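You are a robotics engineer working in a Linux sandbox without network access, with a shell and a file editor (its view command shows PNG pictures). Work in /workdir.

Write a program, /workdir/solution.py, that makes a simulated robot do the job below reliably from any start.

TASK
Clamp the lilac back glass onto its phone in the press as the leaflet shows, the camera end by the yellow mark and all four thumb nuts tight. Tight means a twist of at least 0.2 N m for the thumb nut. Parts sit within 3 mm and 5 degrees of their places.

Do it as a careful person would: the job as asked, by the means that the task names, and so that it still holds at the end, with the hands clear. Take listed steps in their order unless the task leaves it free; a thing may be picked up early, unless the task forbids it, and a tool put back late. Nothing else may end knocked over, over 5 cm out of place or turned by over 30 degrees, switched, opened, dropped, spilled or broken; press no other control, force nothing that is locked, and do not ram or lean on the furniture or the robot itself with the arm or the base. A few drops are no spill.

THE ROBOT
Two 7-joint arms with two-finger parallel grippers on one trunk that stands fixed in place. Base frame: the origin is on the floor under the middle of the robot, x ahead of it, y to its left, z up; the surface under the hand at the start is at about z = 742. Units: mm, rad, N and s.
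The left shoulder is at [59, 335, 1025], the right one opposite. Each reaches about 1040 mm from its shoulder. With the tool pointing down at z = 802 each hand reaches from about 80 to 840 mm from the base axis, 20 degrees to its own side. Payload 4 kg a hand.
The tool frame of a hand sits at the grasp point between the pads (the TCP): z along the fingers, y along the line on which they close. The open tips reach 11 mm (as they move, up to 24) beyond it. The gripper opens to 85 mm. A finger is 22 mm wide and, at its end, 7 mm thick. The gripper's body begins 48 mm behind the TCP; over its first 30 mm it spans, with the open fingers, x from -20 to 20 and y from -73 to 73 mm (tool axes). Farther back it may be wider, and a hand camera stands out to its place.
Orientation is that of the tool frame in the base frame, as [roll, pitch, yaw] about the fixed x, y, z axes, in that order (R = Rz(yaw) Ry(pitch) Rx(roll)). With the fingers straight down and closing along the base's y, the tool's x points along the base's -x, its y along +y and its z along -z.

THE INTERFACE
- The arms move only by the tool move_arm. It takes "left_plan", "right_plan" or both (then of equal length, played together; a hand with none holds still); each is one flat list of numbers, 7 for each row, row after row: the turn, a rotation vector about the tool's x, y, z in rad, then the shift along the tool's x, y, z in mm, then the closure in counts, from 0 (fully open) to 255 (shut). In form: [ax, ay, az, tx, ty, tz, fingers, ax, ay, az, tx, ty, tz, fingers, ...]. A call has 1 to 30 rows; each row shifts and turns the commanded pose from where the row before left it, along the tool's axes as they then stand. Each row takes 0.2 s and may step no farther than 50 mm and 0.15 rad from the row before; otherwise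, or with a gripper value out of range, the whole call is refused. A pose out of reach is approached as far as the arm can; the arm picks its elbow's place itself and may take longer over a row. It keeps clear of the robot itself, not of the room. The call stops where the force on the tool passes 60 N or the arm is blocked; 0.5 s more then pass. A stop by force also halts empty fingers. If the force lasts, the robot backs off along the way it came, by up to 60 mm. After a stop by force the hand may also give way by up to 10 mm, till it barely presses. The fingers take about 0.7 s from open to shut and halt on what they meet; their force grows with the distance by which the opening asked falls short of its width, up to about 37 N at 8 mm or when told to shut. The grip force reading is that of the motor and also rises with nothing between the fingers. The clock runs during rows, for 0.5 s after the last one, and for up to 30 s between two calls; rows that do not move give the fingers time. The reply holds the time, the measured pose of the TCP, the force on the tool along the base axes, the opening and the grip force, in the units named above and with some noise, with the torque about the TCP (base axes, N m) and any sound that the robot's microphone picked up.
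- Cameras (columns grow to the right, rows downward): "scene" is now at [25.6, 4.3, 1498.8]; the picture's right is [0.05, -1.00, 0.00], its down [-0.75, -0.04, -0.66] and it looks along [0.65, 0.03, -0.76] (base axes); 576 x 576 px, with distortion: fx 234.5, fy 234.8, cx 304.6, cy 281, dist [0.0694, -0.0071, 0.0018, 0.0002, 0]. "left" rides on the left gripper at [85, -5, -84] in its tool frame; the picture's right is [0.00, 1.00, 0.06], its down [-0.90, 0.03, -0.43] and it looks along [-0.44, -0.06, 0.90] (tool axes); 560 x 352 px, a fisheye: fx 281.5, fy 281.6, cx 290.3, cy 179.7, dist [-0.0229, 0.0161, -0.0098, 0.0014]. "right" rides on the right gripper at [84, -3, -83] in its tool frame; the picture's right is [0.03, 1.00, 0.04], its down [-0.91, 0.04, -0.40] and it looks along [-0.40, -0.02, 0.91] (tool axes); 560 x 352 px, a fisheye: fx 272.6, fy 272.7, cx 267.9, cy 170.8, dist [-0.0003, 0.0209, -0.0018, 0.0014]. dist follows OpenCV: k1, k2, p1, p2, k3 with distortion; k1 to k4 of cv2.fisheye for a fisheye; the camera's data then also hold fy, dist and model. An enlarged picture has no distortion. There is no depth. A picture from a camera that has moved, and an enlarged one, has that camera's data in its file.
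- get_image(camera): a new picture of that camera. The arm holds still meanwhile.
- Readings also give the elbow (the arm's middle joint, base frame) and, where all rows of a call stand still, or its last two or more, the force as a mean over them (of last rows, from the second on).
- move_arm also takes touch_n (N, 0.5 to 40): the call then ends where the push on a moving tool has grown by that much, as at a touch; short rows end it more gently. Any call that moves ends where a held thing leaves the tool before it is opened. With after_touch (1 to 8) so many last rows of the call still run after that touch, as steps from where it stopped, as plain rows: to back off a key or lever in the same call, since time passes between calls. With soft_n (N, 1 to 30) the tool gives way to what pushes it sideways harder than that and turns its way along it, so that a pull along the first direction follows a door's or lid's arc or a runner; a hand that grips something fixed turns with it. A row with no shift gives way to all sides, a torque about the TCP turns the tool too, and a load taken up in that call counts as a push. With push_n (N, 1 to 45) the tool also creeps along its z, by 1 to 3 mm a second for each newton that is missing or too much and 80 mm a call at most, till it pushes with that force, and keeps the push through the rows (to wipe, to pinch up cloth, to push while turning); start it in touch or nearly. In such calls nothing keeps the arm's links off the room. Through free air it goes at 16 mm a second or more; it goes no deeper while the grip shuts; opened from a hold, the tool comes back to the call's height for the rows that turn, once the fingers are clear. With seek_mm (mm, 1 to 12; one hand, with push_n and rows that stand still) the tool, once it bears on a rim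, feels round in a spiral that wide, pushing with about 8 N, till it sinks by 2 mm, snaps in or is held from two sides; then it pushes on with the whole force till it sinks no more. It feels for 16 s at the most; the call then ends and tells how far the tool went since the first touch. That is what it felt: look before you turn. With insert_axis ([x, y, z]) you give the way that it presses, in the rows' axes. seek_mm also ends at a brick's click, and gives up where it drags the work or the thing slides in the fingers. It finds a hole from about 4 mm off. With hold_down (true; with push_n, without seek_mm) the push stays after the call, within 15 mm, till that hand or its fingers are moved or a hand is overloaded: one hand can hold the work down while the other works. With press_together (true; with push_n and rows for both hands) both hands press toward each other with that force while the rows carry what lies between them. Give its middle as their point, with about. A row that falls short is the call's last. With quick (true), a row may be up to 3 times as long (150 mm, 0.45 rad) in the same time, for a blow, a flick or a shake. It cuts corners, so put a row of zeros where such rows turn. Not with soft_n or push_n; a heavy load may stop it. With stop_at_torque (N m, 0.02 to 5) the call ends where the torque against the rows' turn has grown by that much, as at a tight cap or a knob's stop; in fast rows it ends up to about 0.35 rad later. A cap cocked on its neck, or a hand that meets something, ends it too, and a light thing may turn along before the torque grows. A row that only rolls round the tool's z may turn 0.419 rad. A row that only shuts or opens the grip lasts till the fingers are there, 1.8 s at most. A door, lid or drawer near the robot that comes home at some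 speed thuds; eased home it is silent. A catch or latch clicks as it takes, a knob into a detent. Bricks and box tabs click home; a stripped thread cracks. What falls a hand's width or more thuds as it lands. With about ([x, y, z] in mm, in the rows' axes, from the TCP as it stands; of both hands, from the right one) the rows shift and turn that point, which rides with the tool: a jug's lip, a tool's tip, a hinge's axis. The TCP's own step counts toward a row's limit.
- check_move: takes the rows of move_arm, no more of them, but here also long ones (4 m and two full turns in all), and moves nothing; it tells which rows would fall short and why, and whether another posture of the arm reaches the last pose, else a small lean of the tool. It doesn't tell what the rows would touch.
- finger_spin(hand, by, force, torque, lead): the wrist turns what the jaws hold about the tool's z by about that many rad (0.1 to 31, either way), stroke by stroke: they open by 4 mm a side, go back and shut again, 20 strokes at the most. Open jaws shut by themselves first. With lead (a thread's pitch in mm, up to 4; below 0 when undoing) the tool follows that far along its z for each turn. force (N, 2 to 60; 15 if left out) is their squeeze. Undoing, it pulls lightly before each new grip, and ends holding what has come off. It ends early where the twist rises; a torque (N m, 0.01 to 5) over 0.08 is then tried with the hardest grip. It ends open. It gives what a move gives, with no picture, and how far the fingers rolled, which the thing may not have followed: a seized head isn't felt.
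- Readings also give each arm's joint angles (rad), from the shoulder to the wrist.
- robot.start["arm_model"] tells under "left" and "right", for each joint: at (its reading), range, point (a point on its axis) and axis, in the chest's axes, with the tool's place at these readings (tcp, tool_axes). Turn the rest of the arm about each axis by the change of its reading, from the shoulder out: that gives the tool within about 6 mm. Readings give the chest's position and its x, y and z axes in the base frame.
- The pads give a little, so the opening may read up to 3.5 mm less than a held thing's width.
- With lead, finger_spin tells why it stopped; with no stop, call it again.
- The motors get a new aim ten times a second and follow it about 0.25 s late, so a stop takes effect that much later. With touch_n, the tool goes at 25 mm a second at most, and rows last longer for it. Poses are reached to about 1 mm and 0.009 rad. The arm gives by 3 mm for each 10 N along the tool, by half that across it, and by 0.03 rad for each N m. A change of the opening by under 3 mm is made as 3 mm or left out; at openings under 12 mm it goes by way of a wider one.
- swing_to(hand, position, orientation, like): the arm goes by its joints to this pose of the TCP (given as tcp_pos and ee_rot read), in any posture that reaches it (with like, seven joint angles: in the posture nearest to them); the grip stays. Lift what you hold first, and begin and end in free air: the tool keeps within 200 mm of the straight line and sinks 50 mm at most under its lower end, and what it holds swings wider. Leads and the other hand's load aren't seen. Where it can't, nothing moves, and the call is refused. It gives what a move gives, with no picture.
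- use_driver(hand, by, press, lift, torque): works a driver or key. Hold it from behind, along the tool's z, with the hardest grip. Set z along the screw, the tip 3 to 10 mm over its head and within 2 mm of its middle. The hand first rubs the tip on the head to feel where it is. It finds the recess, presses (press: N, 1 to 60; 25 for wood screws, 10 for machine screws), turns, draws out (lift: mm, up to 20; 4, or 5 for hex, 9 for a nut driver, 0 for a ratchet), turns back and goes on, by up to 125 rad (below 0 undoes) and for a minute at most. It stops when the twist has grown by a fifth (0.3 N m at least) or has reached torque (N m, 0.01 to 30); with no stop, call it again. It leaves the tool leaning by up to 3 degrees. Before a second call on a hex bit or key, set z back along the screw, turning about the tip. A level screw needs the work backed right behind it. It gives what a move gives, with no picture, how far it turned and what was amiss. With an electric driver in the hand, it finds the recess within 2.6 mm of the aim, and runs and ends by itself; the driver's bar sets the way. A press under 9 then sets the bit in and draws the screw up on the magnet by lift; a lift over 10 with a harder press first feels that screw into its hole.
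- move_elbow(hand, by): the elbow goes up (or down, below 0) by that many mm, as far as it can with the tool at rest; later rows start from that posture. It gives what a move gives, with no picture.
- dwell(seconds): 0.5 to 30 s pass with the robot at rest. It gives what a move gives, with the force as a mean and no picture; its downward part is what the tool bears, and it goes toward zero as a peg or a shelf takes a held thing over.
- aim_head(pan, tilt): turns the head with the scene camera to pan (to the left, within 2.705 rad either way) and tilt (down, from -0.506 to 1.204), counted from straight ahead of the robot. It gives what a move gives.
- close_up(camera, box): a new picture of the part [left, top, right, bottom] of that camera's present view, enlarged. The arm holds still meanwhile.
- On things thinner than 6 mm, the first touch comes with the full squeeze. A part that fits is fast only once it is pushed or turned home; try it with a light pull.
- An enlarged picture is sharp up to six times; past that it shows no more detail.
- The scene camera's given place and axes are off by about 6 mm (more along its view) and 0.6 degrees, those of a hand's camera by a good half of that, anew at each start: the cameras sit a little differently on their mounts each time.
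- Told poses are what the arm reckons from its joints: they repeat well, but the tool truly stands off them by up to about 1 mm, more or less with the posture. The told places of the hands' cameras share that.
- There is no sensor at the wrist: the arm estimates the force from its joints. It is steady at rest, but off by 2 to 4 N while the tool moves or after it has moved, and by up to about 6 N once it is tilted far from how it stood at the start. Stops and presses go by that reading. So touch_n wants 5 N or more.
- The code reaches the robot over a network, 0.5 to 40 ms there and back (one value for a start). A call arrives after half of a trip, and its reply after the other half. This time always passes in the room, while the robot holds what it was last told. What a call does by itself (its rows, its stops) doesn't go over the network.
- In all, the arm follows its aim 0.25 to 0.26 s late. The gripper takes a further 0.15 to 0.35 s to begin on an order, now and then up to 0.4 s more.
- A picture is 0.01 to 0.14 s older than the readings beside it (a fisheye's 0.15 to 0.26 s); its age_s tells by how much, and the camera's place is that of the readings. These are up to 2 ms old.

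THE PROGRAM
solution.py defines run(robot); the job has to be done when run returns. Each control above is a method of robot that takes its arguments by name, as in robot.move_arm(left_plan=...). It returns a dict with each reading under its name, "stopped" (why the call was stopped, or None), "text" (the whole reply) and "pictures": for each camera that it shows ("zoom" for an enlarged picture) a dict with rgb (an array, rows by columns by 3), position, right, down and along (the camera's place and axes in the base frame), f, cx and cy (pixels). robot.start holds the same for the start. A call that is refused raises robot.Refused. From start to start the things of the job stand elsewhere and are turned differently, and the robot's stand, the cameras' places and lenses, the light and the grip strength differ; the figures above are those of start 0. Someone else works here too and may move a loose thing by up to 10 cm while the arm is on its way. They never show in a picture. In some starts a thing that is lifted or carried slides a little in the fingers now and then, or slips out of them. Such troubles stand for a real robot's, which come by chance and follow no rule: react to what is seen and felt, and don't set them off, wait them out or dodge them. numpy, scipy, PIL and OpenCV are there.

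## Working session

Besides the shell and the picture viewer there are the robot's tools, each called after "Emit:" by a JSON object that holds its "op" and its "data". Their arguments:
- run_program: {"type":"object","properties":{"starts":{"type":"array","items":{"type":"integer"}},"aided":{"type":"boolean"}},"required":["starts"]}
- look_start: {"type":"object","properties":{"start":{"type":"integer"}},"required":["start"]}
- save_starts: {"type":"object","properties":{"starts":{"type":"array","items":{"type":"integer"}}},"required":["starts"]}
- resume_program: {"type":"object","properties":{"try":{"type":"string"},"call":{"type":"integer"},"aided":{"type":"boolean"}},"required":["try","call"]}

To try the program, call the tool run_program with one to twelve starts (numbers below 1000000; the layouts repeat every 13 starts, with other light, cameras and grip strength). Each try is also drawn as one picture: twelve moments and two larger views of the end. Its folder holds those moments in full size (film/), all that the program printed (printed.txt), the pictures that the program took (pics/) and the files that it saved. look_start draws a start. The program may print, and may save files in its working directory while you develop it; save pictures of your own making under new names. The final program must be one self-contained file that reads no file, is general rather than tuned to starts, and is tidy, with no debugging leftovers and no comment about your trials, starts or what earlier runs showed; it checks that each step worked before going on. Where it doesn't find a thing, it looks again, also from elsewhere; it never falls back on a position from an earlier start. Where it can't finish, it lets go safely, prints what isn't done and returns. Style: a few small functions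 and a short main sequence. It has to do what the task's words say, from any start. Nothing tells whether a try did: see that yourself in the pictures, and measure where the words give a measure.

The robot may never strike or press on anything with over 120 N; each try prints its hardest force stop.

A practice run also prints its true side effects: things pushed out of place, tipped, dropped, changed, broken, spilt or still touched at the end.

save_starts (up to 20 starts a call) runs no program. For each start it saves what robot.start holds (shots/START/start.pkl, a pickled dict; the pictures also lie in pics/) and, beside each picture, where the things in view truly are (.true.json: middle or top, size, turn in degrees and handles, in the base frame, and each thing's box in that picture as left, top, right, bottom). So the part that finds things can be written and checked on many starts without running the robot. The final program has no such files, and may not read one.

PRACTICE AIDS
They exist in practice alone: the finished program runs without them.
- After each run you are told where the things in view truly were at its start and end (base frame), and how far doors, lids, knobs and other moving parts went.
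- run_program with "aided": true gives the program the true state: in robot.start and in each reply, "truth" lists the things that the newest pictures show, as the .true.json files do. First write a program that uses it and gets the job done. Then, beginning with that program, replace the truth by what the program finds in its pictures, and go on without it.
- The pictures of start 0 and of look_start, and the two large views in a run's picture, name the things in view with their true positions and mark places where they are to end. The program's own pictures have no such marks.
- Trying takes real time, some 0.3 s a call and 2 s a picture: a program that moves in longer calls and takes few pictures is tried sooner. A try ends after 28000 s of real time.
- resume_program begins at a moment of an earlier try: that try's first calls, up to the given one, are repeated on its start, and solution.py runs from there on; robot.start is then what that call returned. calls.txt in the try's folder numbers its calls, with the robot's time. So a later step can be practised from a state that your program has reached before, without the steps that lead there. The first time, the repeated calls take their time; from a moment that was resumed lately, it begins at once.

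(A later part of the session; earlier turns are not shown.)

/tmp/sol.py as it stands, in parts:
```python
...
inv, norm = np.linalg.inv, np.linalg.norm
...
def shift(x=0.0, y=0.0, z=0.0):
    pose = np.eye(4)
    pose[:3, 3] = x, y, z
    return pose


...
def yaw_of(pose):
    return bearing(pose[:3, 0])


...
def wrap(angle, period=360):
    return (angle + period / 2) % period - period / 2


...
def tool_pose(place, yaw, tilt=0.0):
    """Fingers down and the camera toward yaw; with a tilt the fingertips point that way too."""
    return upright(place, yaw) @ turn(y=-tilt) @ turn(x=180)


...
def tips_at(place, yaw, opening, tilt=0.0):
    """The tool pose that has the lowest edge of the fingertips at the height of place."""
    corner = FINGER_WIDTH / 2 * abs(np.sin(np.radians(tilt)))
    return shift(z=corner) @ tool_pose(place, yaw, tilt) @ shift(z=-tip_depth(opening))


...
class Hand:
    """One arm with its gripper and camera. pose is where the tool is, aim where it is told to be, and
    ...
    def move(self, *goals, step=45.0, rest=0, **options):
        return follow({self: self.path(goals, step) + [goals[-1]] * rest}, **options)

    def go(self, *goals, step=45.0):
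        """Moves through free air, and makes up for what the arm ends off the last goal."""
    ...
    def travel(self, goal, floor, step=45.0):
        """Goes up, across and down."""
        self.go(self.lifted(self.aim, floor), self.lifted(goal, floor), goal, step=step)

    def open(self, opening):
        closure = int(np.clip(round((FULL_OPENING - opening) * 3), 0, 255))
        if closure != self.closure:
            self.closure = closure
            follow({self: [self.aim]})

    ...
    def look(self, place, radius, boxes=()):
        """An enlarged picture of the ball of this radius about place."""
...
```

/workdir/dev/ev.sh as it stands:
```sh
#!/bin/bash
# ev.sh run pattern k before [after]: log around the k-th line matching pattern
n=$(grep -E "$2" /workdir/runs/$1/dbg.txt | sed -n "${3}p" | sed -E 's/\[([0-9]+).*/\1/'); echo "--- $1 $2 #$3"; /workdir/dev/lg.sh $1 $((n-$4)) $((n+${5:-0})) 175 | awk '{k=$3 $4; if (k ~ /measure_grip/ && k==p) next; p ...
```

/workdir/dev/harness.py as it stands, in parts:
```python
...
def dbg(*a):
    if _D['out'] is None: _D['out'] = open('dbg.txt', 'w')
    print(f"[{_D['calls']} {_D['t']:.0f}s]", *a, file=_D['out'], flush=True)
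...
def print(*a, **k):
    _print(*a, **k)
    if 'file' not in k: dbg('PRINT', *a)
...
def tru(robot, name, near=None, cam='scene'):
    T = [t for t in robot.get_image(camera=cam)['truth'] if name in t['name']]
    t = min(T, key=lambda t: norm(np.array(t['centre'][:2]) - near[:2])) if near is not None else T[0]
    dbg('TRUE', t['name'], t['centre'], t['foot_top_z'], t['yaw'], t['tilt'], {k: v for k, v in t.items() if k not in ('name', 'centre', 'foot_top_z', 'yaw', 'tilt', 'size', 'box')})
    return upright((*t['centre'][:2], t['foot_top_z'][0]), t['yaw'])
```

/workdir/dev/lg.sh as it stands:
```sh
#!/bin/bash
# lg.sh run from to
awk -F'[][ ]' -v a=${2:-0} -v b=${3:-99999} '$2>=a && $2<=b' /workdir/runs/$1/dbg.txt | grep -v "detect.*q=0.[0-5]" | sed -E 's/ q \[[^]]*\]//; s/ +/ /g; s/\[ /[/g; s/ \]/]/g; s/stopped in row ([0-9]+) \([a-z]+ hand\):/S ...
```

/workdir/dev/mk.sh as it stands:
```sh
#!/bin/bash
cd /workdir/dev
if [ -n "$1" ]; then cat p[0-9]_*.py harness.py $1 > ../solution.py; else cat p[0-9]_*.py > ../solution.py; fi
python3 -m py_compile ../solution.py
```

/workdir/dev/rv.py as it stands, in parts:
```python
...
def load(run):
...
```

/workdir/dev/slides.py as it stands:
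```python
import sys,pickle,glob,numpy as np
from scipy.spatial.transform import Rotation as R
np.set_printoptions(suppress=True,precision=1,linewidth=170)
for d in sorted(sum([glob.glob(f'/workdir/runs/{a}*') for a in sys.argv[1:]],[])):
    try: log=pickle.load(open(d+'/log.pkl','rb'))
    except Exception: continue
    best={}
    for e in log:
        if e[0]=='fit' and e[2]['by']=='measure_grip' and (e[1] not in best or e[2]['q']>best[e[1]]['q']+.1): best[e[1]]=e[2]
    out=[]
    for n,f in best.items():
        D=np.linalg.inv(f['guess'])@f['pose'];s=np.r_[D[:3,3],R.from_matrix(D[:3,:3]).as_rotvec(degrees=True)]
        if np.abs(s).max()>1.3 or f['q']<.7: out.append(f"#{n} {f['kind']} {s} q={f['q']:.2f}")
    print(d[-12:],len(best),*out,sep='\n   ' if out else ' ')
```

Emit:
{"op": "run_program", "data": {"starts": [1,2,5], "aided": true}}

```text
start 1: the program ran to its end; ended at 250 s after 102 calls; force stops 0; side effects: none; picture: runs/022_start1/film.png
truly, at the start (base frame, mm): press base middle [665.0, 80.0, 776.0], turned -92.0 degrees; plain silicone pad middle [848.0, 143.0, 748.0], turned -81.0 degrees; freshly glued phone middle [674.0, 319.0, 764.0], turned -87.0 degrees; lilac back glass middle [765.0, 327.0, 760.0], turned 98.0 degrees; windowed silicone pad middle [868.0, 323.0, 762.0], turned 90.0 degrees; pressure plate middle [849.0, -85.0, 768.0], turned -83.0 degrees; end stop middle [673.0, -172.0, 754.0], turned 95.0 degrees; end stop middle [766.0, 214.0, 754.0], turned -82.0 degrees; nylon spacer middle [731.0, -84.0, 751.0], turned -83.0 degrees; nylon spacer middle [666.0, -127.0, 751.0], turned -98.0 degrees; nylon spacer middle [741.0, -143.0, 751.0], turned -123.0 degrees; nylon spacer middle [859.0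, -204.0, 751.0], turned -95.0 degrees; thumb nut middle [631.0, -134.0, 753.0], turned -112.0 degrees; thumb nut middle [743.0, -191.0, 753.0], turned -115.0 degrees; thumb nut middle [621.0, 213.0, 753.0], turned -99.0 degrees; thumb nut middle [667.0, -46.0, 753.0], turned -84.0 degrees
truly, at the end (base frame, mm): press base middle [497.0, 11.0, 774.0], turned -89.0 degrees; plain silicone pad middle [848.0, 143.0, 748.0], turned -81.0 degrees; freshly glued phone middle [674.0, 319.0, 764.0], turned -87.0 degrees; lilac back glass middle [765.0, 327.0, 760.0], turned 98.0 degrees; windowed silicone pad middle [868.0, 323.0, 762.0], turned 90.0 degrees; pressure plate middle [849.0, -85.0, 768.0], turned -83.0 degrees; end stop middle [470.0, 68.0, 776.0], turned -121.0 degrees; end stop middle [766.0, 214.0, 754.0], turned -82.0 degrees; nylon spacer middle [731.0, -84.0, 751.0], turned -83.0 degrees; nylon spacer middle [666.0, -127.0, 751.0], turned -98.0 degrees; nylon spacer middle [741.0, -143.0, 751.0], turned -123.0 degrees; nylon spacer middle [859.0, -204.0, 751.0], turned -95.0 degrees; thumb nut middle [631.0, -134.0, 753.0], turned -112.0 degrees; thumb nut middle [743.0, -191.0, 753.0], turned -115.0 degrees; thumb nut middle [621.0, 213.0, 753.0], turned -99.0 degrees; thumb nut middle [667.0, -46.0, 753.0], turned -84.0 degrees
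end stop: it slipped out of the fingers
", line 622, in find_press
    raise GiveUp("the press is nowhere to be seen")
<run_path>.GiveUp: the press is nowhere to be seen

real 261

start 2: the program ran to its end; ended at 1748 s after 724 calls; force stops 0; side effects: none; picture: runs/022_start2/film.png
truly, at the start (base frame, mm): press base middle [704.0, 83.0, 781.0], turned -107.0 degrees; plain silicone pad middle [827.0, 133.0, 753.0], turned -104.0 degrees; freshly glued phone middle [659.0, 350.0, 770.0], turned -84.0 degrees; lilac back glass middle [753.0, 355.0, 765.0], turned 105.0 degrees; windowed silicone pad middle [846.0, 369.0, 767.0], turned 106.0 degrees; pressure plate middle [873.0, -56.0, 773.0], turned -88.0 degrees; end stop middle [657.0, 252.0, 759.0], turned -64.0 degrees; end stop middle [776.0, -183.0, 759.0], turned 114.0 degrees; nylon spacer middle [623.0, -146.0, 756.0], turned -97.0 degrees; nylon spacer middle [696.0, -225.0, 756.0], turned -93.0 degrees; nylon spacer middle [728.0, -160.0, 756.0], turned -88.0 degrees; nylon spacer middle [743.0, -64.0, 756.0], turned -85.0 degrees; thumb nut middle [751.0, 205.0, 758.0], turned -84.0 degrees; thumb nut middle [670.0, -105.0, 758.0], turned -91.0 degrees; thumb nut middle [644.0, -208.0, 758.0], turned -89.0 degrees; thumb nut middle [729.0, -119.0, 758.0], turned -120.0 degrees
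truly, at the end (base frame, mm): press base middle [634.0, 59.0, 780.0], turned -87.0 degrees; plain silicone pad middle [635.0, 58.0, 768.0], turned 93.0 degrees; freshly glued phone middle [634.0, 58.0, 775.0], turned -87.0 degrees; lilac back glass middle [635.0, 59.0, 779.0], turned -87.0 degrees; windowed silicone pad middle [634.0, 60.0, 782.0], turned -87.0 degrees; pressure plate middle [633.0, 59.0, 806.0], turned -87.0 degrees; end stop middle [631.0, 131.0, 774.0], turned -87.0 degrees; end stop middle [639.0, -13.0, 774.0], turned 93.0 degrees; nylon spacer middle [587.0, 136.0, 797.0], turned -65.0 degrees; nylon spacer middle [681.0, -18.0, 801.0], turned -24.0 degrees; nylon spacer middle [595.0, -23.0, 798.0], turned 149.0 degrees; nylon spacer middle [672.0, 142.0, 800.0], turned -114.0 degrees; thumb nut middle [671.0, 141.0, 812.0], turned 14.0 degrees; thumb nut middle [596.0, -23.0, 810.0], turned 37.0 degrees; thumb nut middle [587.0, 136.0, 809.0], turned 119.0 degrees; thumb nut middle [680.0, -19.0, 813.0], turned -65.0 degrees
set up: the press didn't follow the hands
end stop: it isn't between the fingers
home: it doesn't sit in its place
home: it slipped out of the fingers
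home: the press didn't follow the hands
home: the press didn't follow the hands
", line 622, in find_press
    raise GiveUp("the press is nowhere to be seen")
<run_path>.GiveUp: the press is nowhere to be seen

real 2803

start 5: the program ran to its end; ended at 1433 s after 532 calls; force stops 0; side effects: none; picture: runs/022_start5/film.png
truly, at the start (base frame, mm): press base middle [691.0, -12.0, 763.0], turned -92.0 degrees; plain silicone pad middle [819.0, 33.0, 735.0], turned -116.0 degrees; freshly glued phone middle [653.0, 261.0, 751.0], turned 96.0 degrees; lilac back glass middle [776.0, 245.0, 747.0], turned 74.0 degrees; windowed silicone pad middle [873.0, 222.0, 749.0], turned -100.0 degrees; pressure plate middle [813.0, -216.0, 754.0], turned -85.0 degrees; end stop middle [649.0, 114.0, 740.0], turned -75.0 degrees; end stop middle [640.0, -200.0, 740.0], turned -101.0 degrees; nylon spacer middle [688.0, -175.0, 737.0], turned -56.0 degrees; nylon spacer middle [633.0, -133.0, 737.0], turned -87.0 degrees; nylon spacer middle [593.0, -171.0, 737.0], turned -84.0 degrees; nylon spacer middle [722.0, -346.0, 737.0], turned -93.0 degrees; thumb nut middle [707.0, -222.0, 739.0], turned -116.0 degrees; thumb nut middle [705.0, 121.0, 739.0], turned -122.0 degrees; thumb nut middle [587.0, -286.0, 739.0], turned -97.0 degrees; thumb nut middle [637.0, -305.0, 739.0], turned -105.0 degrees
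truly, at the end (base frame, mm): press base middle [564.0, -2.0, 762.0], turned -104.0 degrees; plain silicone pad middle [565.0, -3.0, 749.0], turned 76.0 degrees; freshly glued phone middle [565.0, -2.0, 757.0], turned -104.0 degrees; lilac back glass middle [564.0, -2.0, 760.0], turned -104.0 degrees; windowed silicone pad middle [563.0, -2.0, 763.0], turned -104.0 degrees; pressure plate middle [563.0, -1.0, 787.0], turned -104.0 degrees; end stop middle [581.0, 68.0, 756.0], turned -104.0 degrees; end stop middle [546.0, -72.0, 755.0], turned -104.0 degrees; nylon spacer middle [542.0, 86.0, 779.0], turned -40.0 degrees; nylon spacer middle [502.0, -69.0, 779.0], turned -149.0 degrees; nylon spacer middle [624.0, 66.0, 781.0], turned -132.0 degrees; nylon spacer middle [584.0, -89.0, 782.0], turned 11.0 degrees; thumb nut middle [624.0, 65.0, 793.0], turned 3.0 degrees; thumb nut middle [542.0, 86.0, 791.0], turned 16.0 degrees; thumb nut middle [503.0, -69.0, 791.0], turned 32.0 degrees; thumb nut middle [584.0, -90.0, 794.0], turned -32.0 degrees
home: it slipped out of the fingers
", line 622, in find_press
    raise GiveUp("the press is nowhere to be seen")
<run_path>.GiveUp: the press is nowhere to be seen

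real 2375
```

```bash
cd /workdir/dev; grep -E "PRINT|SEAT|CHECKP.*nut" ../runs/022_start5/dbg.txt | cut -c1-90; n=$(grep "CHECKPOINT thumb" ../runs/022_start5/dbg.txt | tail -1 | sed -E 's/\[([0-9]+).*/\1/'); ./lg.sh 022_start5 $((n-7)) $((n+60)) 230 | grep -E "fing|fit|stopped|PRINT|STOP" | head -60
```

```text
[84 209s] SEAT end stop [ 0.3 -0.2  0.3  0.1 -0.3 -0.1]
[104 236s] SEAT end stop [-0.3 -0.3  0.6 -0.1 -0.2  0.2]
[140 306s] SEAT plain pad [-1.3  0.5 -0.7  0.3 -0.7 -0.2]
[160 336s] SEAT phone [-0.  -0.9  0.5 -0.  -0.   0.1]
[193 388s] SEAT back glass [ 1.3 -0.6  3.3 -0.2 -0.4  0.1]
[228 443s] SEAT windowed pad [-0.3  0.1  0.7 -0.2 -0.1  0.1]
[254 480s] SEAT pressure plate [-1.4  0.1 -0.2  0.   0.3  0.1]
[276 507s] SEAT spacer [ 0.6 -0.6  0.4  0.1 -0.2  0.1]
[298 534s] SEAT spacer [ 1.   0.5 -0.  -0.  -0.3 -0.1]
[319 558s] SEAT spacer [ 0.1 -0.4 -0.4 -0.1 -0.4 -0.2]
[340 582s] SEAT spacer [ 0.6 -0.1 -0.2  0.2 -0.1 -0.2]
[366 628s] SEAT thumb nut [-0.1 -0.1  0.  -0.  -0.2 -0.7]
[373 684s] CHECKPOINT thumb nut
[395 730s] SEAT thumb nut [ 0.9 -0.2  0.9 -0.6 -0.9  2.6]
[401 785s] CHECKPOINT thumb nut
[421 816s] SEAT thumb nut [ 0.2  0.1  0.5 -0.1 -0.4  0.6]
[426 870s] CHECKPOINT thumb nut
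[445 898s] SEAT thumb nut [ 1.1  0.   1.5  0.2 -0.8  0.7]
[451 954s] CHECKPOINT thumb nut
[504 1388s] PRINT home: it slipped out of the fingers
[532 1433s] PRINT ", line 622, in find_press
[532 1433s] PRINT real 2375
[445 898s] fit#118 measure_grip thumb nut [455.3 -83.4 789.8 0.2 -0.8 33.1] q=0.98 d [2.8 -0.1 1.2 0. 0.4 0.] true [455.0,-84.0] 789.0 -74.0 0
[445 898s] fit#118 measure_grip thumb nut [455.3 -83.4 789.8 0.2 -0.8 33.1] q=0.98 d [2.8 -0.1 1.2 0. 0.4 0.] true [455.0,-84.0] 789.0 -74.0 0
[449 952s] . fing r [454.6 -84.2 813.4] [-179.2 0.3 -147.1] w 38.9 0.0 F [1.2,-1.2,-0.8] Tz -0.06 {'hand': 'right','by': 12.566370614359172,'lead': 1} fingers rolled: 12.566 strokes: 5
[451 954s] fit#119 seen_in_place thumb nut [454.5 -84.5 788.3 -0.3 -0.7 90.3] q=0.77 d [-0.5 -0.1 2. -0.3 -0.7 0.] true [455.0,-84.0] 787.0 -75.0 0
[457 964s] fit#120 seen_in_place thumb nut [454.6 75.9 786.8 -0.2 0.2 90.3] q=0.96 d [-0.1 -1. 0. -0.2 0.2 -0.] true [454.0,76.0] 787.0 -148.0 0
[459 1029s] . fing l [454.4 76.3 811.4] [179.5 0.3 116.5] w 40.0 0.1 F [0.8,0.3,-0.4] Tz 0.02 {'hand': 'left','by': 20,'lead': 1,'torque': 0.35} fingers rolled: 16.232 strokes: 6
[459 1029s] {'stopped': None,'t': 1029.4,'fingers rolled': 16.232,'strokes': 6}
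[460 1089s] . fing l [454.5 76.5 811.5] [-179.7 -0.4 -83.7] w 39.2 0.0 F [-0.7,2.2,-0.3] Tz 0.15 {'hand': 'left','by': 20,'lead': 1,'torque': 0.35} fingers rolled: 6.51 strokes: 7 stopped: the twist at the wrist rose to the torque
[460 1089s] {'stopped': 'the twist at the wrist rose to the torque asked for','t': 1089.0,'fingers rolled': 6.51,'strokes': 7}
[462 1090s] fit#121 seen_in_place thumb nut [454.5 74.6 786.5 0.2 -1.1 90.3] q=0.84 d [-1.4 -1. 1.9 0.2 -1.1 -0.] true [455.0,76.0] 783.0 29.0 0
[470 1102s] fit#122 seen_in_place thumb nut [538.7 -84.3 786.2 -0.2 -0. 90.3] q=0.99 d [-0.8 -0.2 -0. -0.2 -0. 0.] true [539.0,-84.0] 787.0 -78.0 0
[472 1173s] . fing r [538.4 -83.8 812.9] [-179.3 0.3 -17.8] w 38.9 0.0 F [0.6,-0.9,0.2] Tz -0.06 {'hand': 'right','by': 20,'lead': 1,'torque': 0.35} fingers rolled: 9.879 strokes: 8 stopped: it turns too hard,or the strokes slip,a
[472 1173s] {'stopped': 'it turns too hard,or the strokes slip,at about 0.30 N m','t': 1173.1,'fingers rolled': 9.879,'strokes': 8}
[474 1175s] fit#123 seen_in_place thumb nut [538.4 -83.7 784.2 -0.2 0.1 90.3] q=0.97 d [-0.2 0.1 0.1 -0.2 0.1 -0.] true [539.0,-84.0] 785.0 -18.0 0
[480 1183s] fit#124 seen_in_place thumb nut [538.7 76.4 786.7 -0.3 -0. 90.3] q=0.97 d [-0.1 -1.2 -0. -0.3 -0. 0.] true [539.0,76.0] 787.0 -92.0 0
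[482 1250s] . fing l [538.6 76.2 810.8] [179.6 0.6 131.4] w 40.5 0.0 F [-0.5,0.6,0.2] Tz 0.07 {'hand': 'left','by': 20,'lead': 1,'torque': 0.35} fingers rolled: 16.057 strokes: 6
[482 1250s] {'stopped': None,'t': 1250.0,'fingers rolled': 16.057,'strokes': 6}
[483 1275s] . fing l [538.3 76.9 810.4] [-179.9 -0.3 -56.] w 40.0 0.0 F [-0.2,1.9,-0.8] Tz 0.09 {'hand': 'left','by': 20,'lead': 1,'torque': 0.35} fingers rolled: 0.908 strokes: 2 stopped: the twist at the wrist rose to the torque
[483 1275s] {'stopped': 'the twist at the wrist rose to the torque asked for','t': 1274.8,'fingers rolled': 0.908,'strokes': 2}
[485 1276s] fit#125 seen_in_place thumb nut [538.6 75.8 784. -0.1 0.5 90.3] q=0.97 d [-0.6 -1.1 -0.6 -0.1 0.5 -0.] true [539.0,76.0] 784.0 17.0 0
[491 1285s] fit#126 seen_in_place thumb nut [454.9 -84.2 786.4 -0.4 0.1 90.3] q=0.98 d [-0.2 -0.4 0.1 -0.4 0.1 -0.] true [455.0,-84.0] 787.0 -75.0 0
[493 1351s] . fing r [455.3 -83.9 812.2] [-179.6 0.8 -177.1] w 38.9 0.0 F [0.3,-0.7,-0.2] Tz -0.03 {'hand': 'right','by': 20,'lead': 1,'torque': 0.35} fingers rolled: 16.232 strokes: 6
[493 1351s] {'stopped': None,'t': 1351.0,'fingers rolled': 16.232,'strokes': 6}
[494 1374s] . fing r [455.8 -84.3 812.5] [179.9 -0.3 -24.8] w 38.9 0.1 F [-0.4,-0.2,0.2] Tz -0.05 {'hand': 'right','by': 20,'lead': 1,'torque': 0.35} fingers rolled: 0.192 strokes: 2 stopped: the twist at the wrist rose to the tor
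[494 1374s] {'stopped': 'the twist at the wrist rose to the torque asked for','t': 1373.8,'fingers rolled': 0.192,'strokes': 2}
[496 1375s] fit#127 seen_in_place thumb nut [454.8 -83.9 783.8 -0.4 0.2 90.3] q=0.98 d [0.1 -0.4 -0.2 -0.4 0.2 -0.] true [455.0,-84.0] 784.0 46.0 0
[500 1380s] fit#128 seen_in_place pressure plate [496.3 -3.7 763.7 -1.3 0.3 89.6] q=0.57 d [0.1 -0.3 -0.9 -1.3 0.3 -0.7] true [496.0,-3.0] 763.0 -90.0 1
[504 1388s] r [651.9 -9.2 824.4] [179.9 0.3 35.] w 0.0 23.5 F [-0.2,-0.7,-0.1] Tz -0.06 STOP14 the held thing left the tool; the commanded pose is now the measured one
[504 1388s] PRINT home: it slipped out of the fingers
```

```bash
cd /workdir/dev && ./lg.sh 022_start5 500 504 150; grep -E "PRINT|SEAT" ../runs/022_start2/dbg.txt | cut -c1-80 | tr '\n' ';' | sed -E 's/ +/ /g'; echo; grep -E "fingers rolled'" ../runs/022_start2/dbg.txt | cut -c1-150; ./ev.sh 022_start2 PRINT 3 1 0;  ./ev.sh 022_start2 PRINT 4 5 0; ./ev.sh 022_start2 PRINT 1 14 0 | cut -c1-140; ./ev.sh 022_start1 PRINT 1 6 8 | cut -c1-150
```

```text
[500 1380s] fit#128 seen_in_place pressure plate [496.3 -3.7 763.7 -1.3 0.3 89.6] q=0.57 d [0.1 -0.3 -0.9 -1.3 0.3 -0.7] true [496.0,-3.0] 763.0 -90.0
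[501 1382s] r [496.9 -3.7 810.8] [-179.9 0.2 36.5] w 44.0 0.1 F [0.9,-0.8,0.5] Tz 0.15 
[502 1383s] r [496.8 -3. 811.1] [-179.8 0.2 36.5] w 31.6 28.6 F [0.1,0.5,1.0] Tz 0.0 
[503 1385s] r [495.2 -5.2 810.8] [-179.9 0.7 36.5] w 31.6 28.7 F [4.4,3.1,-21.5] Tz -0.02 
[504 1388s] r [651.9 -9.2 824.4] [179.9 0.3 35.] w 0.0 23.5 F [-0.2,-0.7,-0.1] Tz -0.06 STOP14 the held thing left the tool; the commanded pose is now
[504 1388s] PRINT home: it slipped out of the fingers
[19 50s] PRINT set up: the press didn't follow the hands;[101 252s] SEAT end stop [ 0.5 -0.2 0.5 -0.2 0.2 0. ];[113 269s] PRINT end stop: it isn't between the fingers;[146 337s] SEAT end stop [ 0.4 0.1 0.5 0.2 -0.4 -0.2];[196 437s] SEAT plain pad [-1.9 0.6 -0.4 -0.3 -0.6 0.1];[216 461s] SEAT phone [ 0. -0.2 0.3 0. -0.1 0. ];[237 492s] SEAT back glass [ 0.3 -0.1 3.5 -0.3 -0.2 -0. ];[273 552s] SEAT windowed pad [-0.8 0.5 0.5 -0.4 -0.1 0.1];[314 608s] SEAT pressure plate [ 0.3 0.7 -0.7 -0. -0.3 -0.1];[337 634s] SEAT spacer [ 0. 0.3 -0.2 0.1 -0.4 -0.1];[359 659s] SEAT spacer [ 0.4 1. 0. -0.1 -0.2 -0.1];[383 686s] SEAT spacer [ 0.4 0.1 0.3 -0.2 -0.3 -0.1];[404 711s] SEAT spacer [-0.1 0.9 -0.1 -0.1 0.4 0.1];[427 742s] SEAT thumb nut [ 0.7 0.1 0.9 0.2 -0.8 -0.5];[452 825s] SEAT thumb nut [-0.1 -0.1 0.2 0.1 -0.1 0.3];[479 914s] SEAT thumb nut [ 0.1 -0.2 0.2 -0.1 -0.2 -0.3];[505 1001s] SEAT thumb nut [ 0.5 0.5 0.7 0.4 -0.6 -0.2];[566 1492s] PRINT home: it doesn't sit in its place;[591 1528s] PRINT home: it slipped out of the fingers;[646 1622s] PRINT home: the press didn't follow the hands;[699 1710s] PRINT home: the press didn't follow the hands;[724 1748s] PRINT ", line 622, in find_press;[724 1748s] PRINT real 2803;
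[517 1131s] {'stopped': None, 't': 1131.1, 'fingers rolled': 16.232, 'strokes': 6}
[518 1193s] {'stopped': 'the twist at the wrist rose to the torque asked for', 't': 1193.1, 'fingers rolled': 6.283, 'strokes': 7}
[528 1268s] {'stopped': 'it turns too hard, or the strokes slip, at about 0.33 N m', 't': 1267.7, 'fingers rolled': 10.786, 'strokes': 6}
[537 1343s] {'stopped': None, 't': 1342.7, 'fingers rolled': 16.057, 'strokes': 6}
[538 1368s] {'stopped': 'the twist at the wrist rose to the torque asked for', 't': 1368.4, 'fingers rolled': 1.187, 'strokes': 2}
[548 1445s] {'stopped': None, 't': 1444.6, 'fingers rolled': 16.232, 'strokes': 6}
[549 1466s] {'stopped': 'the twist at the wrist rose to the torque asked for', 't': 1466.5, 'fingers rolled': 0.367, 'strokes': 2}
--- 022_start2 PRINT #3
[565 1492s] l [703.2 82.2 872.3] [179.9 0. -54.1] w 43.5 0.1 F [0.8,1.0,0.7] Tz 0.07 
[566 1492s] fit#138 seen_in_place pressure plate [703.5 81. 787. -0.2 -0.5 74.5] q=0.05 d [-0.9 -0.6 -0. -0.2 -0.5 1.] true [619.0,67.0] 782.0 -87.0 2
[566 1492s] PRINT home: it doesn't sit in its place
--- 022_start2 PRINT #4
[586 1519s] l [577.1 209.7 1061.1] [179.9 -0.1 -16.2] w 85.1 0.2 F [0.6,1.2,0.4] Tz 0.07 
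[587 1519s] fit#144 detect pressure plate [619.6 65.9 782.7 0. 0. 93.2] q=0.65 d [0.9 0.4 -1.1 0. 0. 0.8] true [619.0,67.0] 782.0 -87.0 2
[588 1523s] l [573.1 146.3 861.8] [-180. 8.1 93.1] w 85.1 0.2 F [-0.4,1.1,0.6] Tz 0.03 
[589 1525s] l [573.2 146.2 862.] [179.9 8.2 93.1] w 25.9 0.1 F [-0.4,1.4,0.7] Tz 0.02 
[590 1527s] l [573.5 146.8 824.1] [179.9 8.1 93.] w 26.9 23.3 F [0.0,-1.3,0.7] Tz 0.06 t9 STOP10 touch
[591 1528s] l [573.8 146.3 831.2] [-180. 7.9 93.] w 26.9 2.5 F [-0.2,-2.1,0.1] Tz 0.13 STOP1 the held thing left the tool; the commanded pose is now the measured one
[591 1528s] PRINT home: it slipped out of the fingers
--- 022_start2 PRINT #1
[5 19s] l [686.5 174.5 859.1] [-180. 8. 73.6] w 25.9 0.0 F [-2.5,-1.0,2.3] Tz 0.12 
[6 21s] l [686.4 174.7 808.1] [-179.9 8. 73.6] w 25.9 0.0 F [1.6,-0.6,3.7] Tz 0.18 t9
[7 25s] r [639.2 13.7 859.3] [-179.9 7.9 -106.5] w 85.1 0.0 F [0.3,1.5,-1.2] Tz -0.09 
[8 27s] r [639. 13.5 858.9] [-180. 7.9 -106.5] w 25.9 0.0 F [0.2,1.6,-1.2] Tz -0.08 
[9 30s] r [639.2 13.8 809.1] [-180. 7.9 -106.5] w 25.9 0.0 F [1.1,0.3,1.0] Tz 0.04 t9
[10 31s] l [687.3 174.3 808.4] [-180. 8. 73.6] w 5.6 31.4 F [1.7,0.2,-0.4] Tz 0.07 
[11 32s] r [640.1 13.4 809.4] [-179.9 7.9 -106.5] w 5.6 32.2 F [2.6,-0.3,0.2] Tz 0.03 
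[12 37s] l [505.2 121.4 806.1] [-179.9 7.8 83.9] w 5.6 32.2 F [0.8,1.7,0.0] Tz -0.1 STOP23 the held thing left the tool; the commanded pose 
[13 39s] l [505.2 121.3 806.2] [-179.9 7.8 83.9] w 25.9 0.1 F [-0.5,0.5,1.1] Tz -0.12 
[14 40s] r [489. -46.8 809.] [-179.9 8. -96.4] w 25.9 0.0 F [0.7,0.6,-0.6] Tz -0.02 
[15 41s] l [505.2 121.5 896.7] [-179.9 7.8 83.9] w 25.9 0.0 F [-0.7,1.6,-1.3] Tz -0.05 
[16 45s] r [479.3 -401.2 990.1] [-179.7 0. 15.1] w 25.9 0.0 F [0.3,-0.6,-0.9] Tz 0.06 
[17 49s] l [551.1 -10.9 1018.4] [-179.9 -0.2 -37.5] w 25.9 0.1 F [-0.2,1.5,-0.1] Tz 0.01 
[18 50s] l [551.1 -10.8 1018.6] [-179.9 -0.2 -37.5] w 84.8 0.2 F [-0.3,1.6,0.1] Tz 0.01 
[19 50s] fit#2 detect press base [548.6 49.5 744.6 0. 0. 91.6] q=0.95 d [-0.6 -1.1 2.6 0. 0. -0.4] true [550.0,49.0] 749.0 -88.0 0
[19 50s] fit#2 detect press base [548.6 49.5 744.6 0. 0. 91.6] q=0.95 d [-10.8 -2.8 16.6 0. 0. -2.3] true [550.0,49.0] 749.0 -88.0 0
[19 50s] fit#2 detect press base [548.6 49.5 744.6 0. 0. 91.6] q=0.95 d [4.6 3.8 -11.4 0. 0. -0.4] true [550.0,49.0] 749.0 -88.0 0
[19 50s] PRINT set up: the press didn't follow the hands
--- 022_start1 PRINT #1
[67 185s] r [672.3 -171.7 841.5] [180. 0.1 5.3] w 26.3 0.1 F [-0.4,-1.1,-0.5] Tz 0.23 
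[68 187s] r [672.5 -171.8 792.9] [180. 0.2 5.3] w 26.3 0.0 F [0.1,-0.8,0.3] Tz 0.21 
[69 188s] r [673.6 -171.7 793.] [180. 0.1 5.3] w 26.3 0.1 F [-0.5,0.2,0.2] Tz 0.22 
[70 189s] r [672.9 -171.9 772.4] [180. 0.2 5.3] w 26.3 0.1 F [-0.1,-0.8,1.1] Tz 0.29 t9
[71 190s] r [672.9 -171.9 773.4] [180. 0.2 4.8] w 18.1 30.0 F [-0.2,-0.8,0.3] Tz 0.39 
[72 191s] r [673.4 -171.8 803.4] [180. 0.2 4.8] w 18.1 30.7 F [-1.0,-1.3,0.0] Tz 0.26 
[73 195s] r [472.5 82.4 840.1] [179.8 0.3 1.5] w 9.2 0.1 F [-1.3,-1.0,-0.4] Tz 0.35 STOP16 the held thing left the tool; the commanded pose is now the
[73 195s] PRINT end stop: it slipped out of the fingers
[74 196s] r [472.5 82.3 840.1] [179.9 0.3 1.5] w 21.1 0.0 F [-1.3,-0.9,-0.2] Tz 0.36 
[75 197s] r [472.3 82.1 844.4] [179.9 0.2 1.5] w 21.1 0.1 F [-1.2,-1.5,-1.0] Tz 0.22 
[76 201s] r [480.5 -399.4 989.2] [-179.9 -0.2 14.8] w 21.1 0.1 F [-1.3,-0.3,-0.2] Tz 0.29 
[77 204s] l [512.9 -30.4 1017.8] [180. -0.1 -36.] w 85.1 0.2 F [-2.3,-0.7,1.6] Tz -0.03 
[78 206s] l [511.5 -29.3 1020.8] [-180. -0.1 -36.5] w 85.1 0.0 F [-1.2,-0.6,0.8] Tz -0.06 
[80 210s] l [726.3 267. 1023.] [-180. -10.2 -4.] w 85.1 0.0 F [-2.8,-1.4,0.3] Tz 0.03 
```

```bash
cd /workdir/dev && cat > carries.py <<'EOF'
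import re,glob,sys
import numpy as np
for f in sorted(glob.glob('/workdir/runs/*/dbg.txt')):
    name=f.split('/')[-2]
    if len(sys.argv)>1 and name<sys.argv[1]: continue
    hold=None;n=0;T=0;ev=[]
    for l in open(f):
        m=re.match(r'\[(\d+) (\d+)s\]   \. move (\w) \[([^\]]*)\].*? w ([\d.]+) ([\d.]+) F',l)
        if not m: continue
        t,p,w,g=int(m[2]),np.array(m[4].split(),float),float(m[5]),float(m[6])
        if hold is None and g>12 and w>10: hold=[t,p,w,0,m[3]];n+=1
        elif hold and hold[4]==m[3]:
            hold[3]+=np.linalg.norm(p-hold[1]);hold[1]=p
            if 'left the tool' in l: ev.append(f'#{n} w{hold[2]:.0f} {t-hold[0]}s {hold[3]:.0f}mm at {p.round().astype(int).tolist()}')
            if g<5 or 'left the tool' in l: T+=t-hold[0];hold=None
    if n: print(name,'carries',n,f'{T}s','; '.join(ev))
EOF
python3 carries.py 010; python3 slides.py 022 | head
```

```text
010_start0 carries 1 10s 
011_start0 carries 4 40s #4 w58 5s 303mm at [560, 107, 830]
012_start0 carries 10 129s 
014_start0 carries 2 176s 
015_start0 carries 3 34s 
016_start0 carries 3 36s #3 w58 9s 310mm at [492, 3, 793]
016_start1 carries 7 102s 
017_start1 carries 8 87s #3 w58 14s 576mm at [692, 60, 857]; #7 w58 4s 239mm at [618, 166, 840]; #8 w58 4s 132mm at [567, 105, 839]
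017_start3 carries 5 74s 
017_start4 carries 5 60s 
018_start3 carries 9 121s 
018_start4 carries 9 107s 
018_start5 carries 2 25s 
021_start1 carries 3 29s 
021_start10 carries 3 27s 
021_start4 carries 3 28s 
021_start5 carries 3 26s 
022_start1 carries 1 5s #1 w18 5s 356mm at [472, 82, 840]
022_start2 carries 18 253s #18 w27 1s 7mm at [574, 146, 831]
022_start5 carries 16 249s #16 w32 5s 160mm at [652, -9, 824]
s/022_start1 0
s/022_start2
   45
   #39 plain pad [-0.1 -0.1 -1.5 -0.1  0.1  0. ] q=1.00
   #42 plain pad [-1.6 -0.3 -0.3 -0.  -0.8  0. ] q=0.98
s/022_start5
   45
   #29 plain pad [-0.3 -0.1 -2.5  0.1  0.  -0.4] q=1.00
   #97 thumb nut [-0.2  0.1  1.4 -0.4 -0.2  0. ] q=0.99
   #118 thumb nut [ 2.8 -0.1  1.2  0.   0.4 -0. ] q=0.98
```

```bash
cd /workdir/dev && python3 rv.py 022_start1 1 1 0 15
```

```text
(no output)
```

View /workdir/view/m.png

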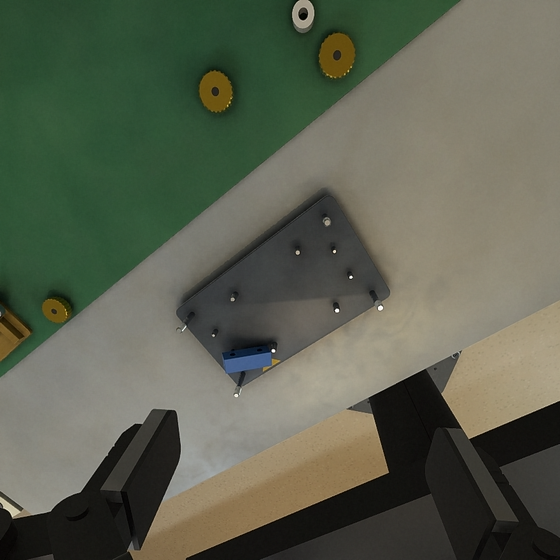

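```bash
cd /workdir/dev && python3 - <<'EOF'
import pickle
log=pickle.load(open('/workdir/runs/022_start5/log.pkl','rb'))
V={n:st for k,n,st in log if k=='view'}
for t in V[128]['truth']:
    if any(w in t['name'] for w in('nut','base')): print({k:v for k,v in t.items() if k!='box'})
EOF
grep -h "fing " ../runs/01[34]_start0/dbg.txt | sed -E 's/ q \[[^]]*\]//; s/ +/ /g' | cut -c1-260; python3 rv.py 022_start5 3 0.7 0 121 128 129
```

```text
{'name': 'press base', 'centre': [497.0, -4.0, 761.0], 'size': [190.0, 110.0, 60.0], 'yaw': -90.0, 'tilt': 0, 'foot_top_z': [730.0, 791.0]}
{'name': 'thumb nut', 'centre': [539.0, 76.0, 791.0], 'size': [27.0, 26.0, 14.0], 'yaw': 17.0, 'tilt': 0, 'foot_top_z': [784.0, 798.0]}
{'name': 'thumb nut', 'centre': [455.0, 76.0, 790.0], 'size': [27.0, 26.0, 14.0], 'yaw': 30.0, 'tilt': 0, 'foot_top_z': [783.0, 797.0]}
{'name': 'thumb nut', 'centre': [455.0, -84.0, 791.0], 'size': [27.0, 26.0, 14.0], 'yaw': 46.0, 'tilt': 0, 'foot_top_z': [784.0, 798.0]}
{'name': 'thumb nut', 'centre': [539.0, -84.0, 792.0], 'size': [27.0, 26.0, 14.0], 'yaw': -18.0, 'tilt': 0, 'foot_top_z': [785.0, 799.0]}
[18 82s] . fing r [619.9 -24.6 828. ] [-179.8 0.1 0.1] w 40.8 0.0 F [0.7, -1.6, 1.8] Tz -0.12 {'hand': 'right', 'by': 12.56, 'force': 15, 'lead': 1} fingers rolled: 12.566 strokes: 6
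[21 141s] . fing r [619.2 -24.3 826.7] [-180. 0.6 0.2] w 40.8 0.2 F [0.5, 0.0, -0.2] Tz -0.15 {'hand': 'right', 'by': 12.56, 'force': 15, 'lead': 1} fingers rolled: 12.566 strokes: 6
[24 188s] . fing r [619.6 -24.7 826.2] [-179.5 -0.2 52. ] w 40.5 0.1 F [0.1, -0.3, 0.2] Tz 0.1 {'hand': 'right', 'by': 12.56, 'force': 15, 'lead': 1} fingers rolled: 5.358 strokes: 6 stopped: it turns too hard, or the strokes slip, at about 0.60 N m
```

View /workdir/view/m.png

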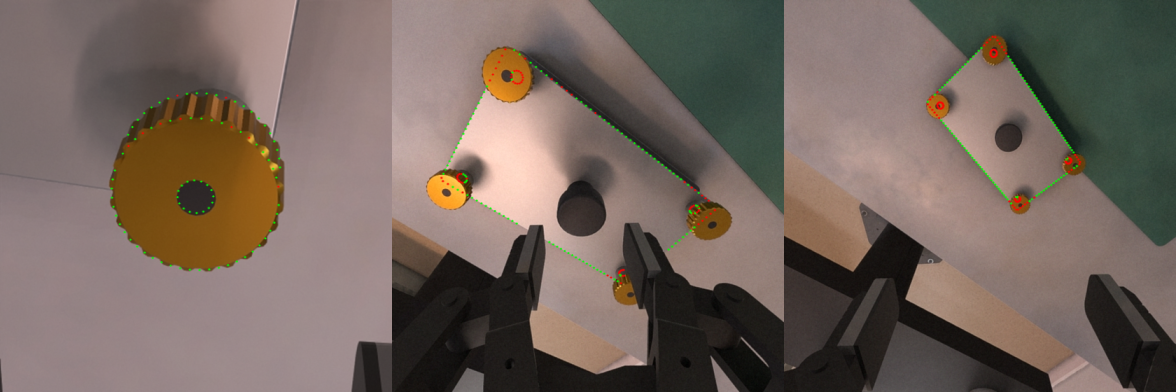

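```bash
cd /workdir/dev && ./lg.sh 014_start0 0 40 150 | grep -E "TRUE|fing|push" ; python3 - <<'EOF'
import pickle
for r in('022_start5','022_start2'):
    log=pickle.load(open(f'/workdir/runs/{r}/log.pkl','rb'))
    V={n:st for k,n,st in log if k=='view'};last={}
    for n in sorted(V):
        for t in V[n]['truth'] or []:
            if t['centre'][0]<560 and any(w in t['name'] for w in('nut','plate','base')):
                key=(t['name'][-4:],round(t['centre'][0]/40),round(t['centre'][1]/80));val=(t['foot_top_z'],t['yaw'] if 'nut' in t['name'] else t['tilt'])
                if last.get(key)!=val and t['foot_top_z'][0]<812 and n>(100 if '5' in r else 108): print(n,key,val,end='; ')
                last[key]=val
    print('\n',[v for k,v in last.items() if k[0]=='base'])
EOF
```

```text
[1 0s] TRUE press base [658.0,58.0,774.0] [744.0,805.0] -87.0 0 {}
[2 0s] TRUE thumb nut [604.0,-123.0,751.0] [744.0,758.0] -88.0 0 {}
[3 0s] TRUE lilac back glass [754.0,295.0,759.0] [758.0,759.0] 75.0 0 {}
[15 19s] TRUE thumb nut [620.0,-24.0,816.0] [809.0,823.0] -88.0 0 {}
[17 22s] TRUE thumb nut [620.0,-24.0,810.0] [803.0,817.0] -85.0 0 {}
[18 82s] . fing r [619.9 -24.6 828.] [-179.8 0.1 0.1] w 40.8 0.0 F [0.7,-1.6,1.8] Tz -0.12 {'hand': 'right','by': 12.56,'force': 15,'lead': 1} fingers
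[19 82s] TRUE thumb nut [620.0,-24.0,808.0] [801.0,815.0] -85.0 0 {}
[21 141s] . fing r [619.2 -24.3 826.7] [-180. 0.6 0.2] w 40.8 0.2 F [0.5,0.0,-0.2] Tz -0.15 {'hand': 'right','by': 12.56,'force': 15,'lead': 1} finger
[22 141s] TRUE thumb nut [620.0,-24.0,806.0] [799.0,813.0] -83.0 0 {}
[24 188s] . fing r [619.6 -24.7 826.2] [-179.5 -0.2 52.] w 40.5 0.1 F [0.1,-0.3,0.2] Tz 0.1 {'hand': 'right','by': 12.56,'force': 15,'lead': 1} finger
[25 188s] TRUE thumb nut [620.0,-24.0,805.0] [798.0,812.0] 22.0 0 {}
[38 210s] TRUE lilac back glass [479.0,200.0,743.0] [742.0,743.0] 76.0 0 {}
103 (' nut', 13, -1) ([793.0, 808.0], -77.0); 104 (' nut', 13, -1) ([789.0, 803.0], -77.0); 105 (' nut', 13, -1) ([787.0, 801.0], -78.0); 107 (' nut', 13, 1) ([800.0, 814.0], -91.0); 110 (' nut', 13, 1) ([793.0, 807.0], -91.0); 111 (' nut', 13, 1) ([789.0, 803.0], -92.0); 112 (' nut', 13, 1) ([787.0, 801.0], -93.0); 114 (' nut', 11, -1) ([799.0, 813.0], -64.0); 117 (' nut', 11, -1) ([793.0, 808.0], -64.0); 118 (' nut', 13, 1) ([787.0, 801.0], -92.0); 118 (' nut', 11, -1) ([789.0, 803.0], -74.0); 119 (' nut', 11, -1) ([787.0, 801.0], -75.0); 121 ('late', 12, 0) ([763.0, 811.0], 1); 121 (' nut', 11, 1) ([783.0, 797.0], 29.0); 123 ('late', 12, 0) ([763.0, 809.0], 1); 123 (' nut', 11, 1) ([783.0, 797.0], 30.0); 123 (' nut', 13, -1) ([785.0, 799.0], -18.0); 125 (' nut', 13, 1) ([784.0, 798.0], 17.0); 127 (' nut', 11, -1) ([784.0, 798.0], 46.0); 129 (' nut', 14, 1) ([783.0, 798.0], 16.0); 129 (' nut', 13, -1) ([784.0, 799.0], 32.0); 
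 [([730.0, 791.0], 0)]
113 (' nut', 13, -1) ([807.0, 821.0], -114.0); 114 (' nut', 13, -1) ([805.0, 819.0], -114.0); 120 (' nut', 13, 1) ([807.0, 821.0], -99.0); 120 (' nut', 13, -1) ([805.0, 819.0], -115.0); 121 (' nut', 13, 1) ([805.0, 819.0], -99.0); 127 (' nut', 11, -1) ([807.0, 821.0], -74.0); 128 (' nut', 11, -1) ([805.0, 819.0], -74.0); 130 ('late', 12, 0) ([782.0, 830.0], 1); 130 (' nut', 11, 1) ([802.0, 816.0], 115.0); 132 ('late', 12, 0) ([782.0, 828.0], 1); 132 (' nut', 13, -1) ([804.0, 818.0], -67.0); 134 (' nut', 13, 1) ([803.0, 817.0], 11.0); 136 (' nut', 11, -1) ([803.0, 817.0], 36.0); 
 [([749.0, 809.0], 0), ([749.0, 809.0], 0)]
```

```bash
cd /workdir/dev && cat > e10.py <<'EOF'
def dev(robot):
    h=Hand(robot,'right');table=742
    for name,near,w,spot,n in (('nut',(604,-123),26,(470,-250),4),('stop',(642,-199),48,(420,-200),4),('spacer',(699,-105),16,(520,-250),2)):
        p=tru(robot,name,np.array(near),cam='right' if name=='spacer' else 'scene');yaw=wrap(yaw_of(p)+90,180) if name=='stop' else 0
        for i in range(n):
            g=tips_at(p[:3,3]+[0,0,1],yaw,w,-20 if i or name!='spacer' else 0)@shift(2)
            h.open(w+14);h.travel(shift(z=25)@g,830);h.move(g,step=4,touch_n=9);h.open(w-9)
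            h.move(shift(z=30)@h.aim,step=10)
            r=tips_at((*spot,table+1),90,w,65)
            h.go(shift(z=30)@r);h.move(r,step=3,touch_n=7);h.open(w+12);h.move(shift(z=40)@h.aim,step=10)
            h.travel(tool_pose((spot[0],spot[1]-5,table+95),90),830);h.open(85.3)
            p=tru(robot,name,np.array(spot),cam='right');yaw=90
            h.look(p[:3,3]+[0,0,8],32)
        h.travel(tool_pose((640,-130,900),0),830)
EOF
./mk.sh e10.py
```

```text
(no output)
```

Emit:
{"op": "run_program", "data": {"starts": [0], "aided": true}}

```text
start 0: the program ran to its end; ended at 248 s after 154 calls; force stops 0; side effects: none; picture: runs/023_start0/film.png
truly, at the start (base frame, mm): press base middle [658.0, 58.0, 774.0], turned -87.0 degrees; plain silicone pad middle [849.0, 109.0, 747.0], turned -103.0 degrees; freshly glued phone middle [666.0, 295.0, 763.0], turned 93.0 degrees; lilac back glass middle [754.0, 295.0, 759.0], turned 75.0 degrees; windowed silicone pad middle [852.0, 288.0, 761.0], turned 95.0 degrees; pressure plate middle [825.0, -114.0, 766.0], turned -79.0 degrees; end stop middle [646.0, 187.0, 752.0], turned -83.0 degrees; end stop middle [642.0, -199.0, 752.0], turned -131.0 degrees; nylon spacer middle [699.0, -105.0, 749.0], turned -90.0 degrees; nylon spacer middle [737.0, -137.0, 749.0], turned -109.0 degrees; nylon spacer middle [727.0, -215.0, 749.0], turned -104.0 degrees; nylon spacer middle [748.0, 180.0, 749.0], turned -91.0 degrees; thumb nut middle [604.0, -123.0, 751.0], turned -88.0 degrees; thumb nut middle [712.0, -181.0, 751.0], turned -116.0 degrees; thumb nut middle [612.0, -235.0, 751.0], turned -99.0 degrees; thumb nut middle [650.0, -76.0, 751.0], turned -123.0 degrees
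truly, at the end (base frame, mm): press base middle [658.0, 58.0, 774.0], turned -87.0 degrees; plain silicone pad middle [849.0, 109.0, 747.0], turned -103.0 degrees; freshly glued phone middle [666.0, 295.0, 763.0], turned 93.0 degrees; lilac back glass middle [754.0, 295.0, 759.0], turned 75.0 degrees; windowed silicone pad middle [852.0, 288.0, 761.0], turned 95.0 degrees; pressure plate middle [825.0, -114.0, 766.0], turned -79.0 degrees; end stop middle [646.0, 187.0, 752.0], turned -83.0 degrees; end stop middle [649.0, -204.0, 752.0], turned -147.0 degrees; nylon spacer middle [521.0, -254.0, 747.0], turned -21.0 degrees; nylon spacer middle [737.0, -137.0, 749.0], turned -109.0 degrees; nylon spacer middle [727.0, -215.0, 749.0], turned -104.0 degrees; nylon spacer middle [748.0, 180.0, 749.0], turned -91.0 degrees; thumb nut middle [470.0, -260.0, 749.0], turned 0.0 degrees; thumb nut middle [712.0, -181.0, 751.0], turned -116.0 degrees; thumb nut middle [607.0, -237.0, 751.0], turned -92.0 degrees; thumb nut middle [650.0, -76.0, 751.0], turned -123.0 degrees
real 165
```

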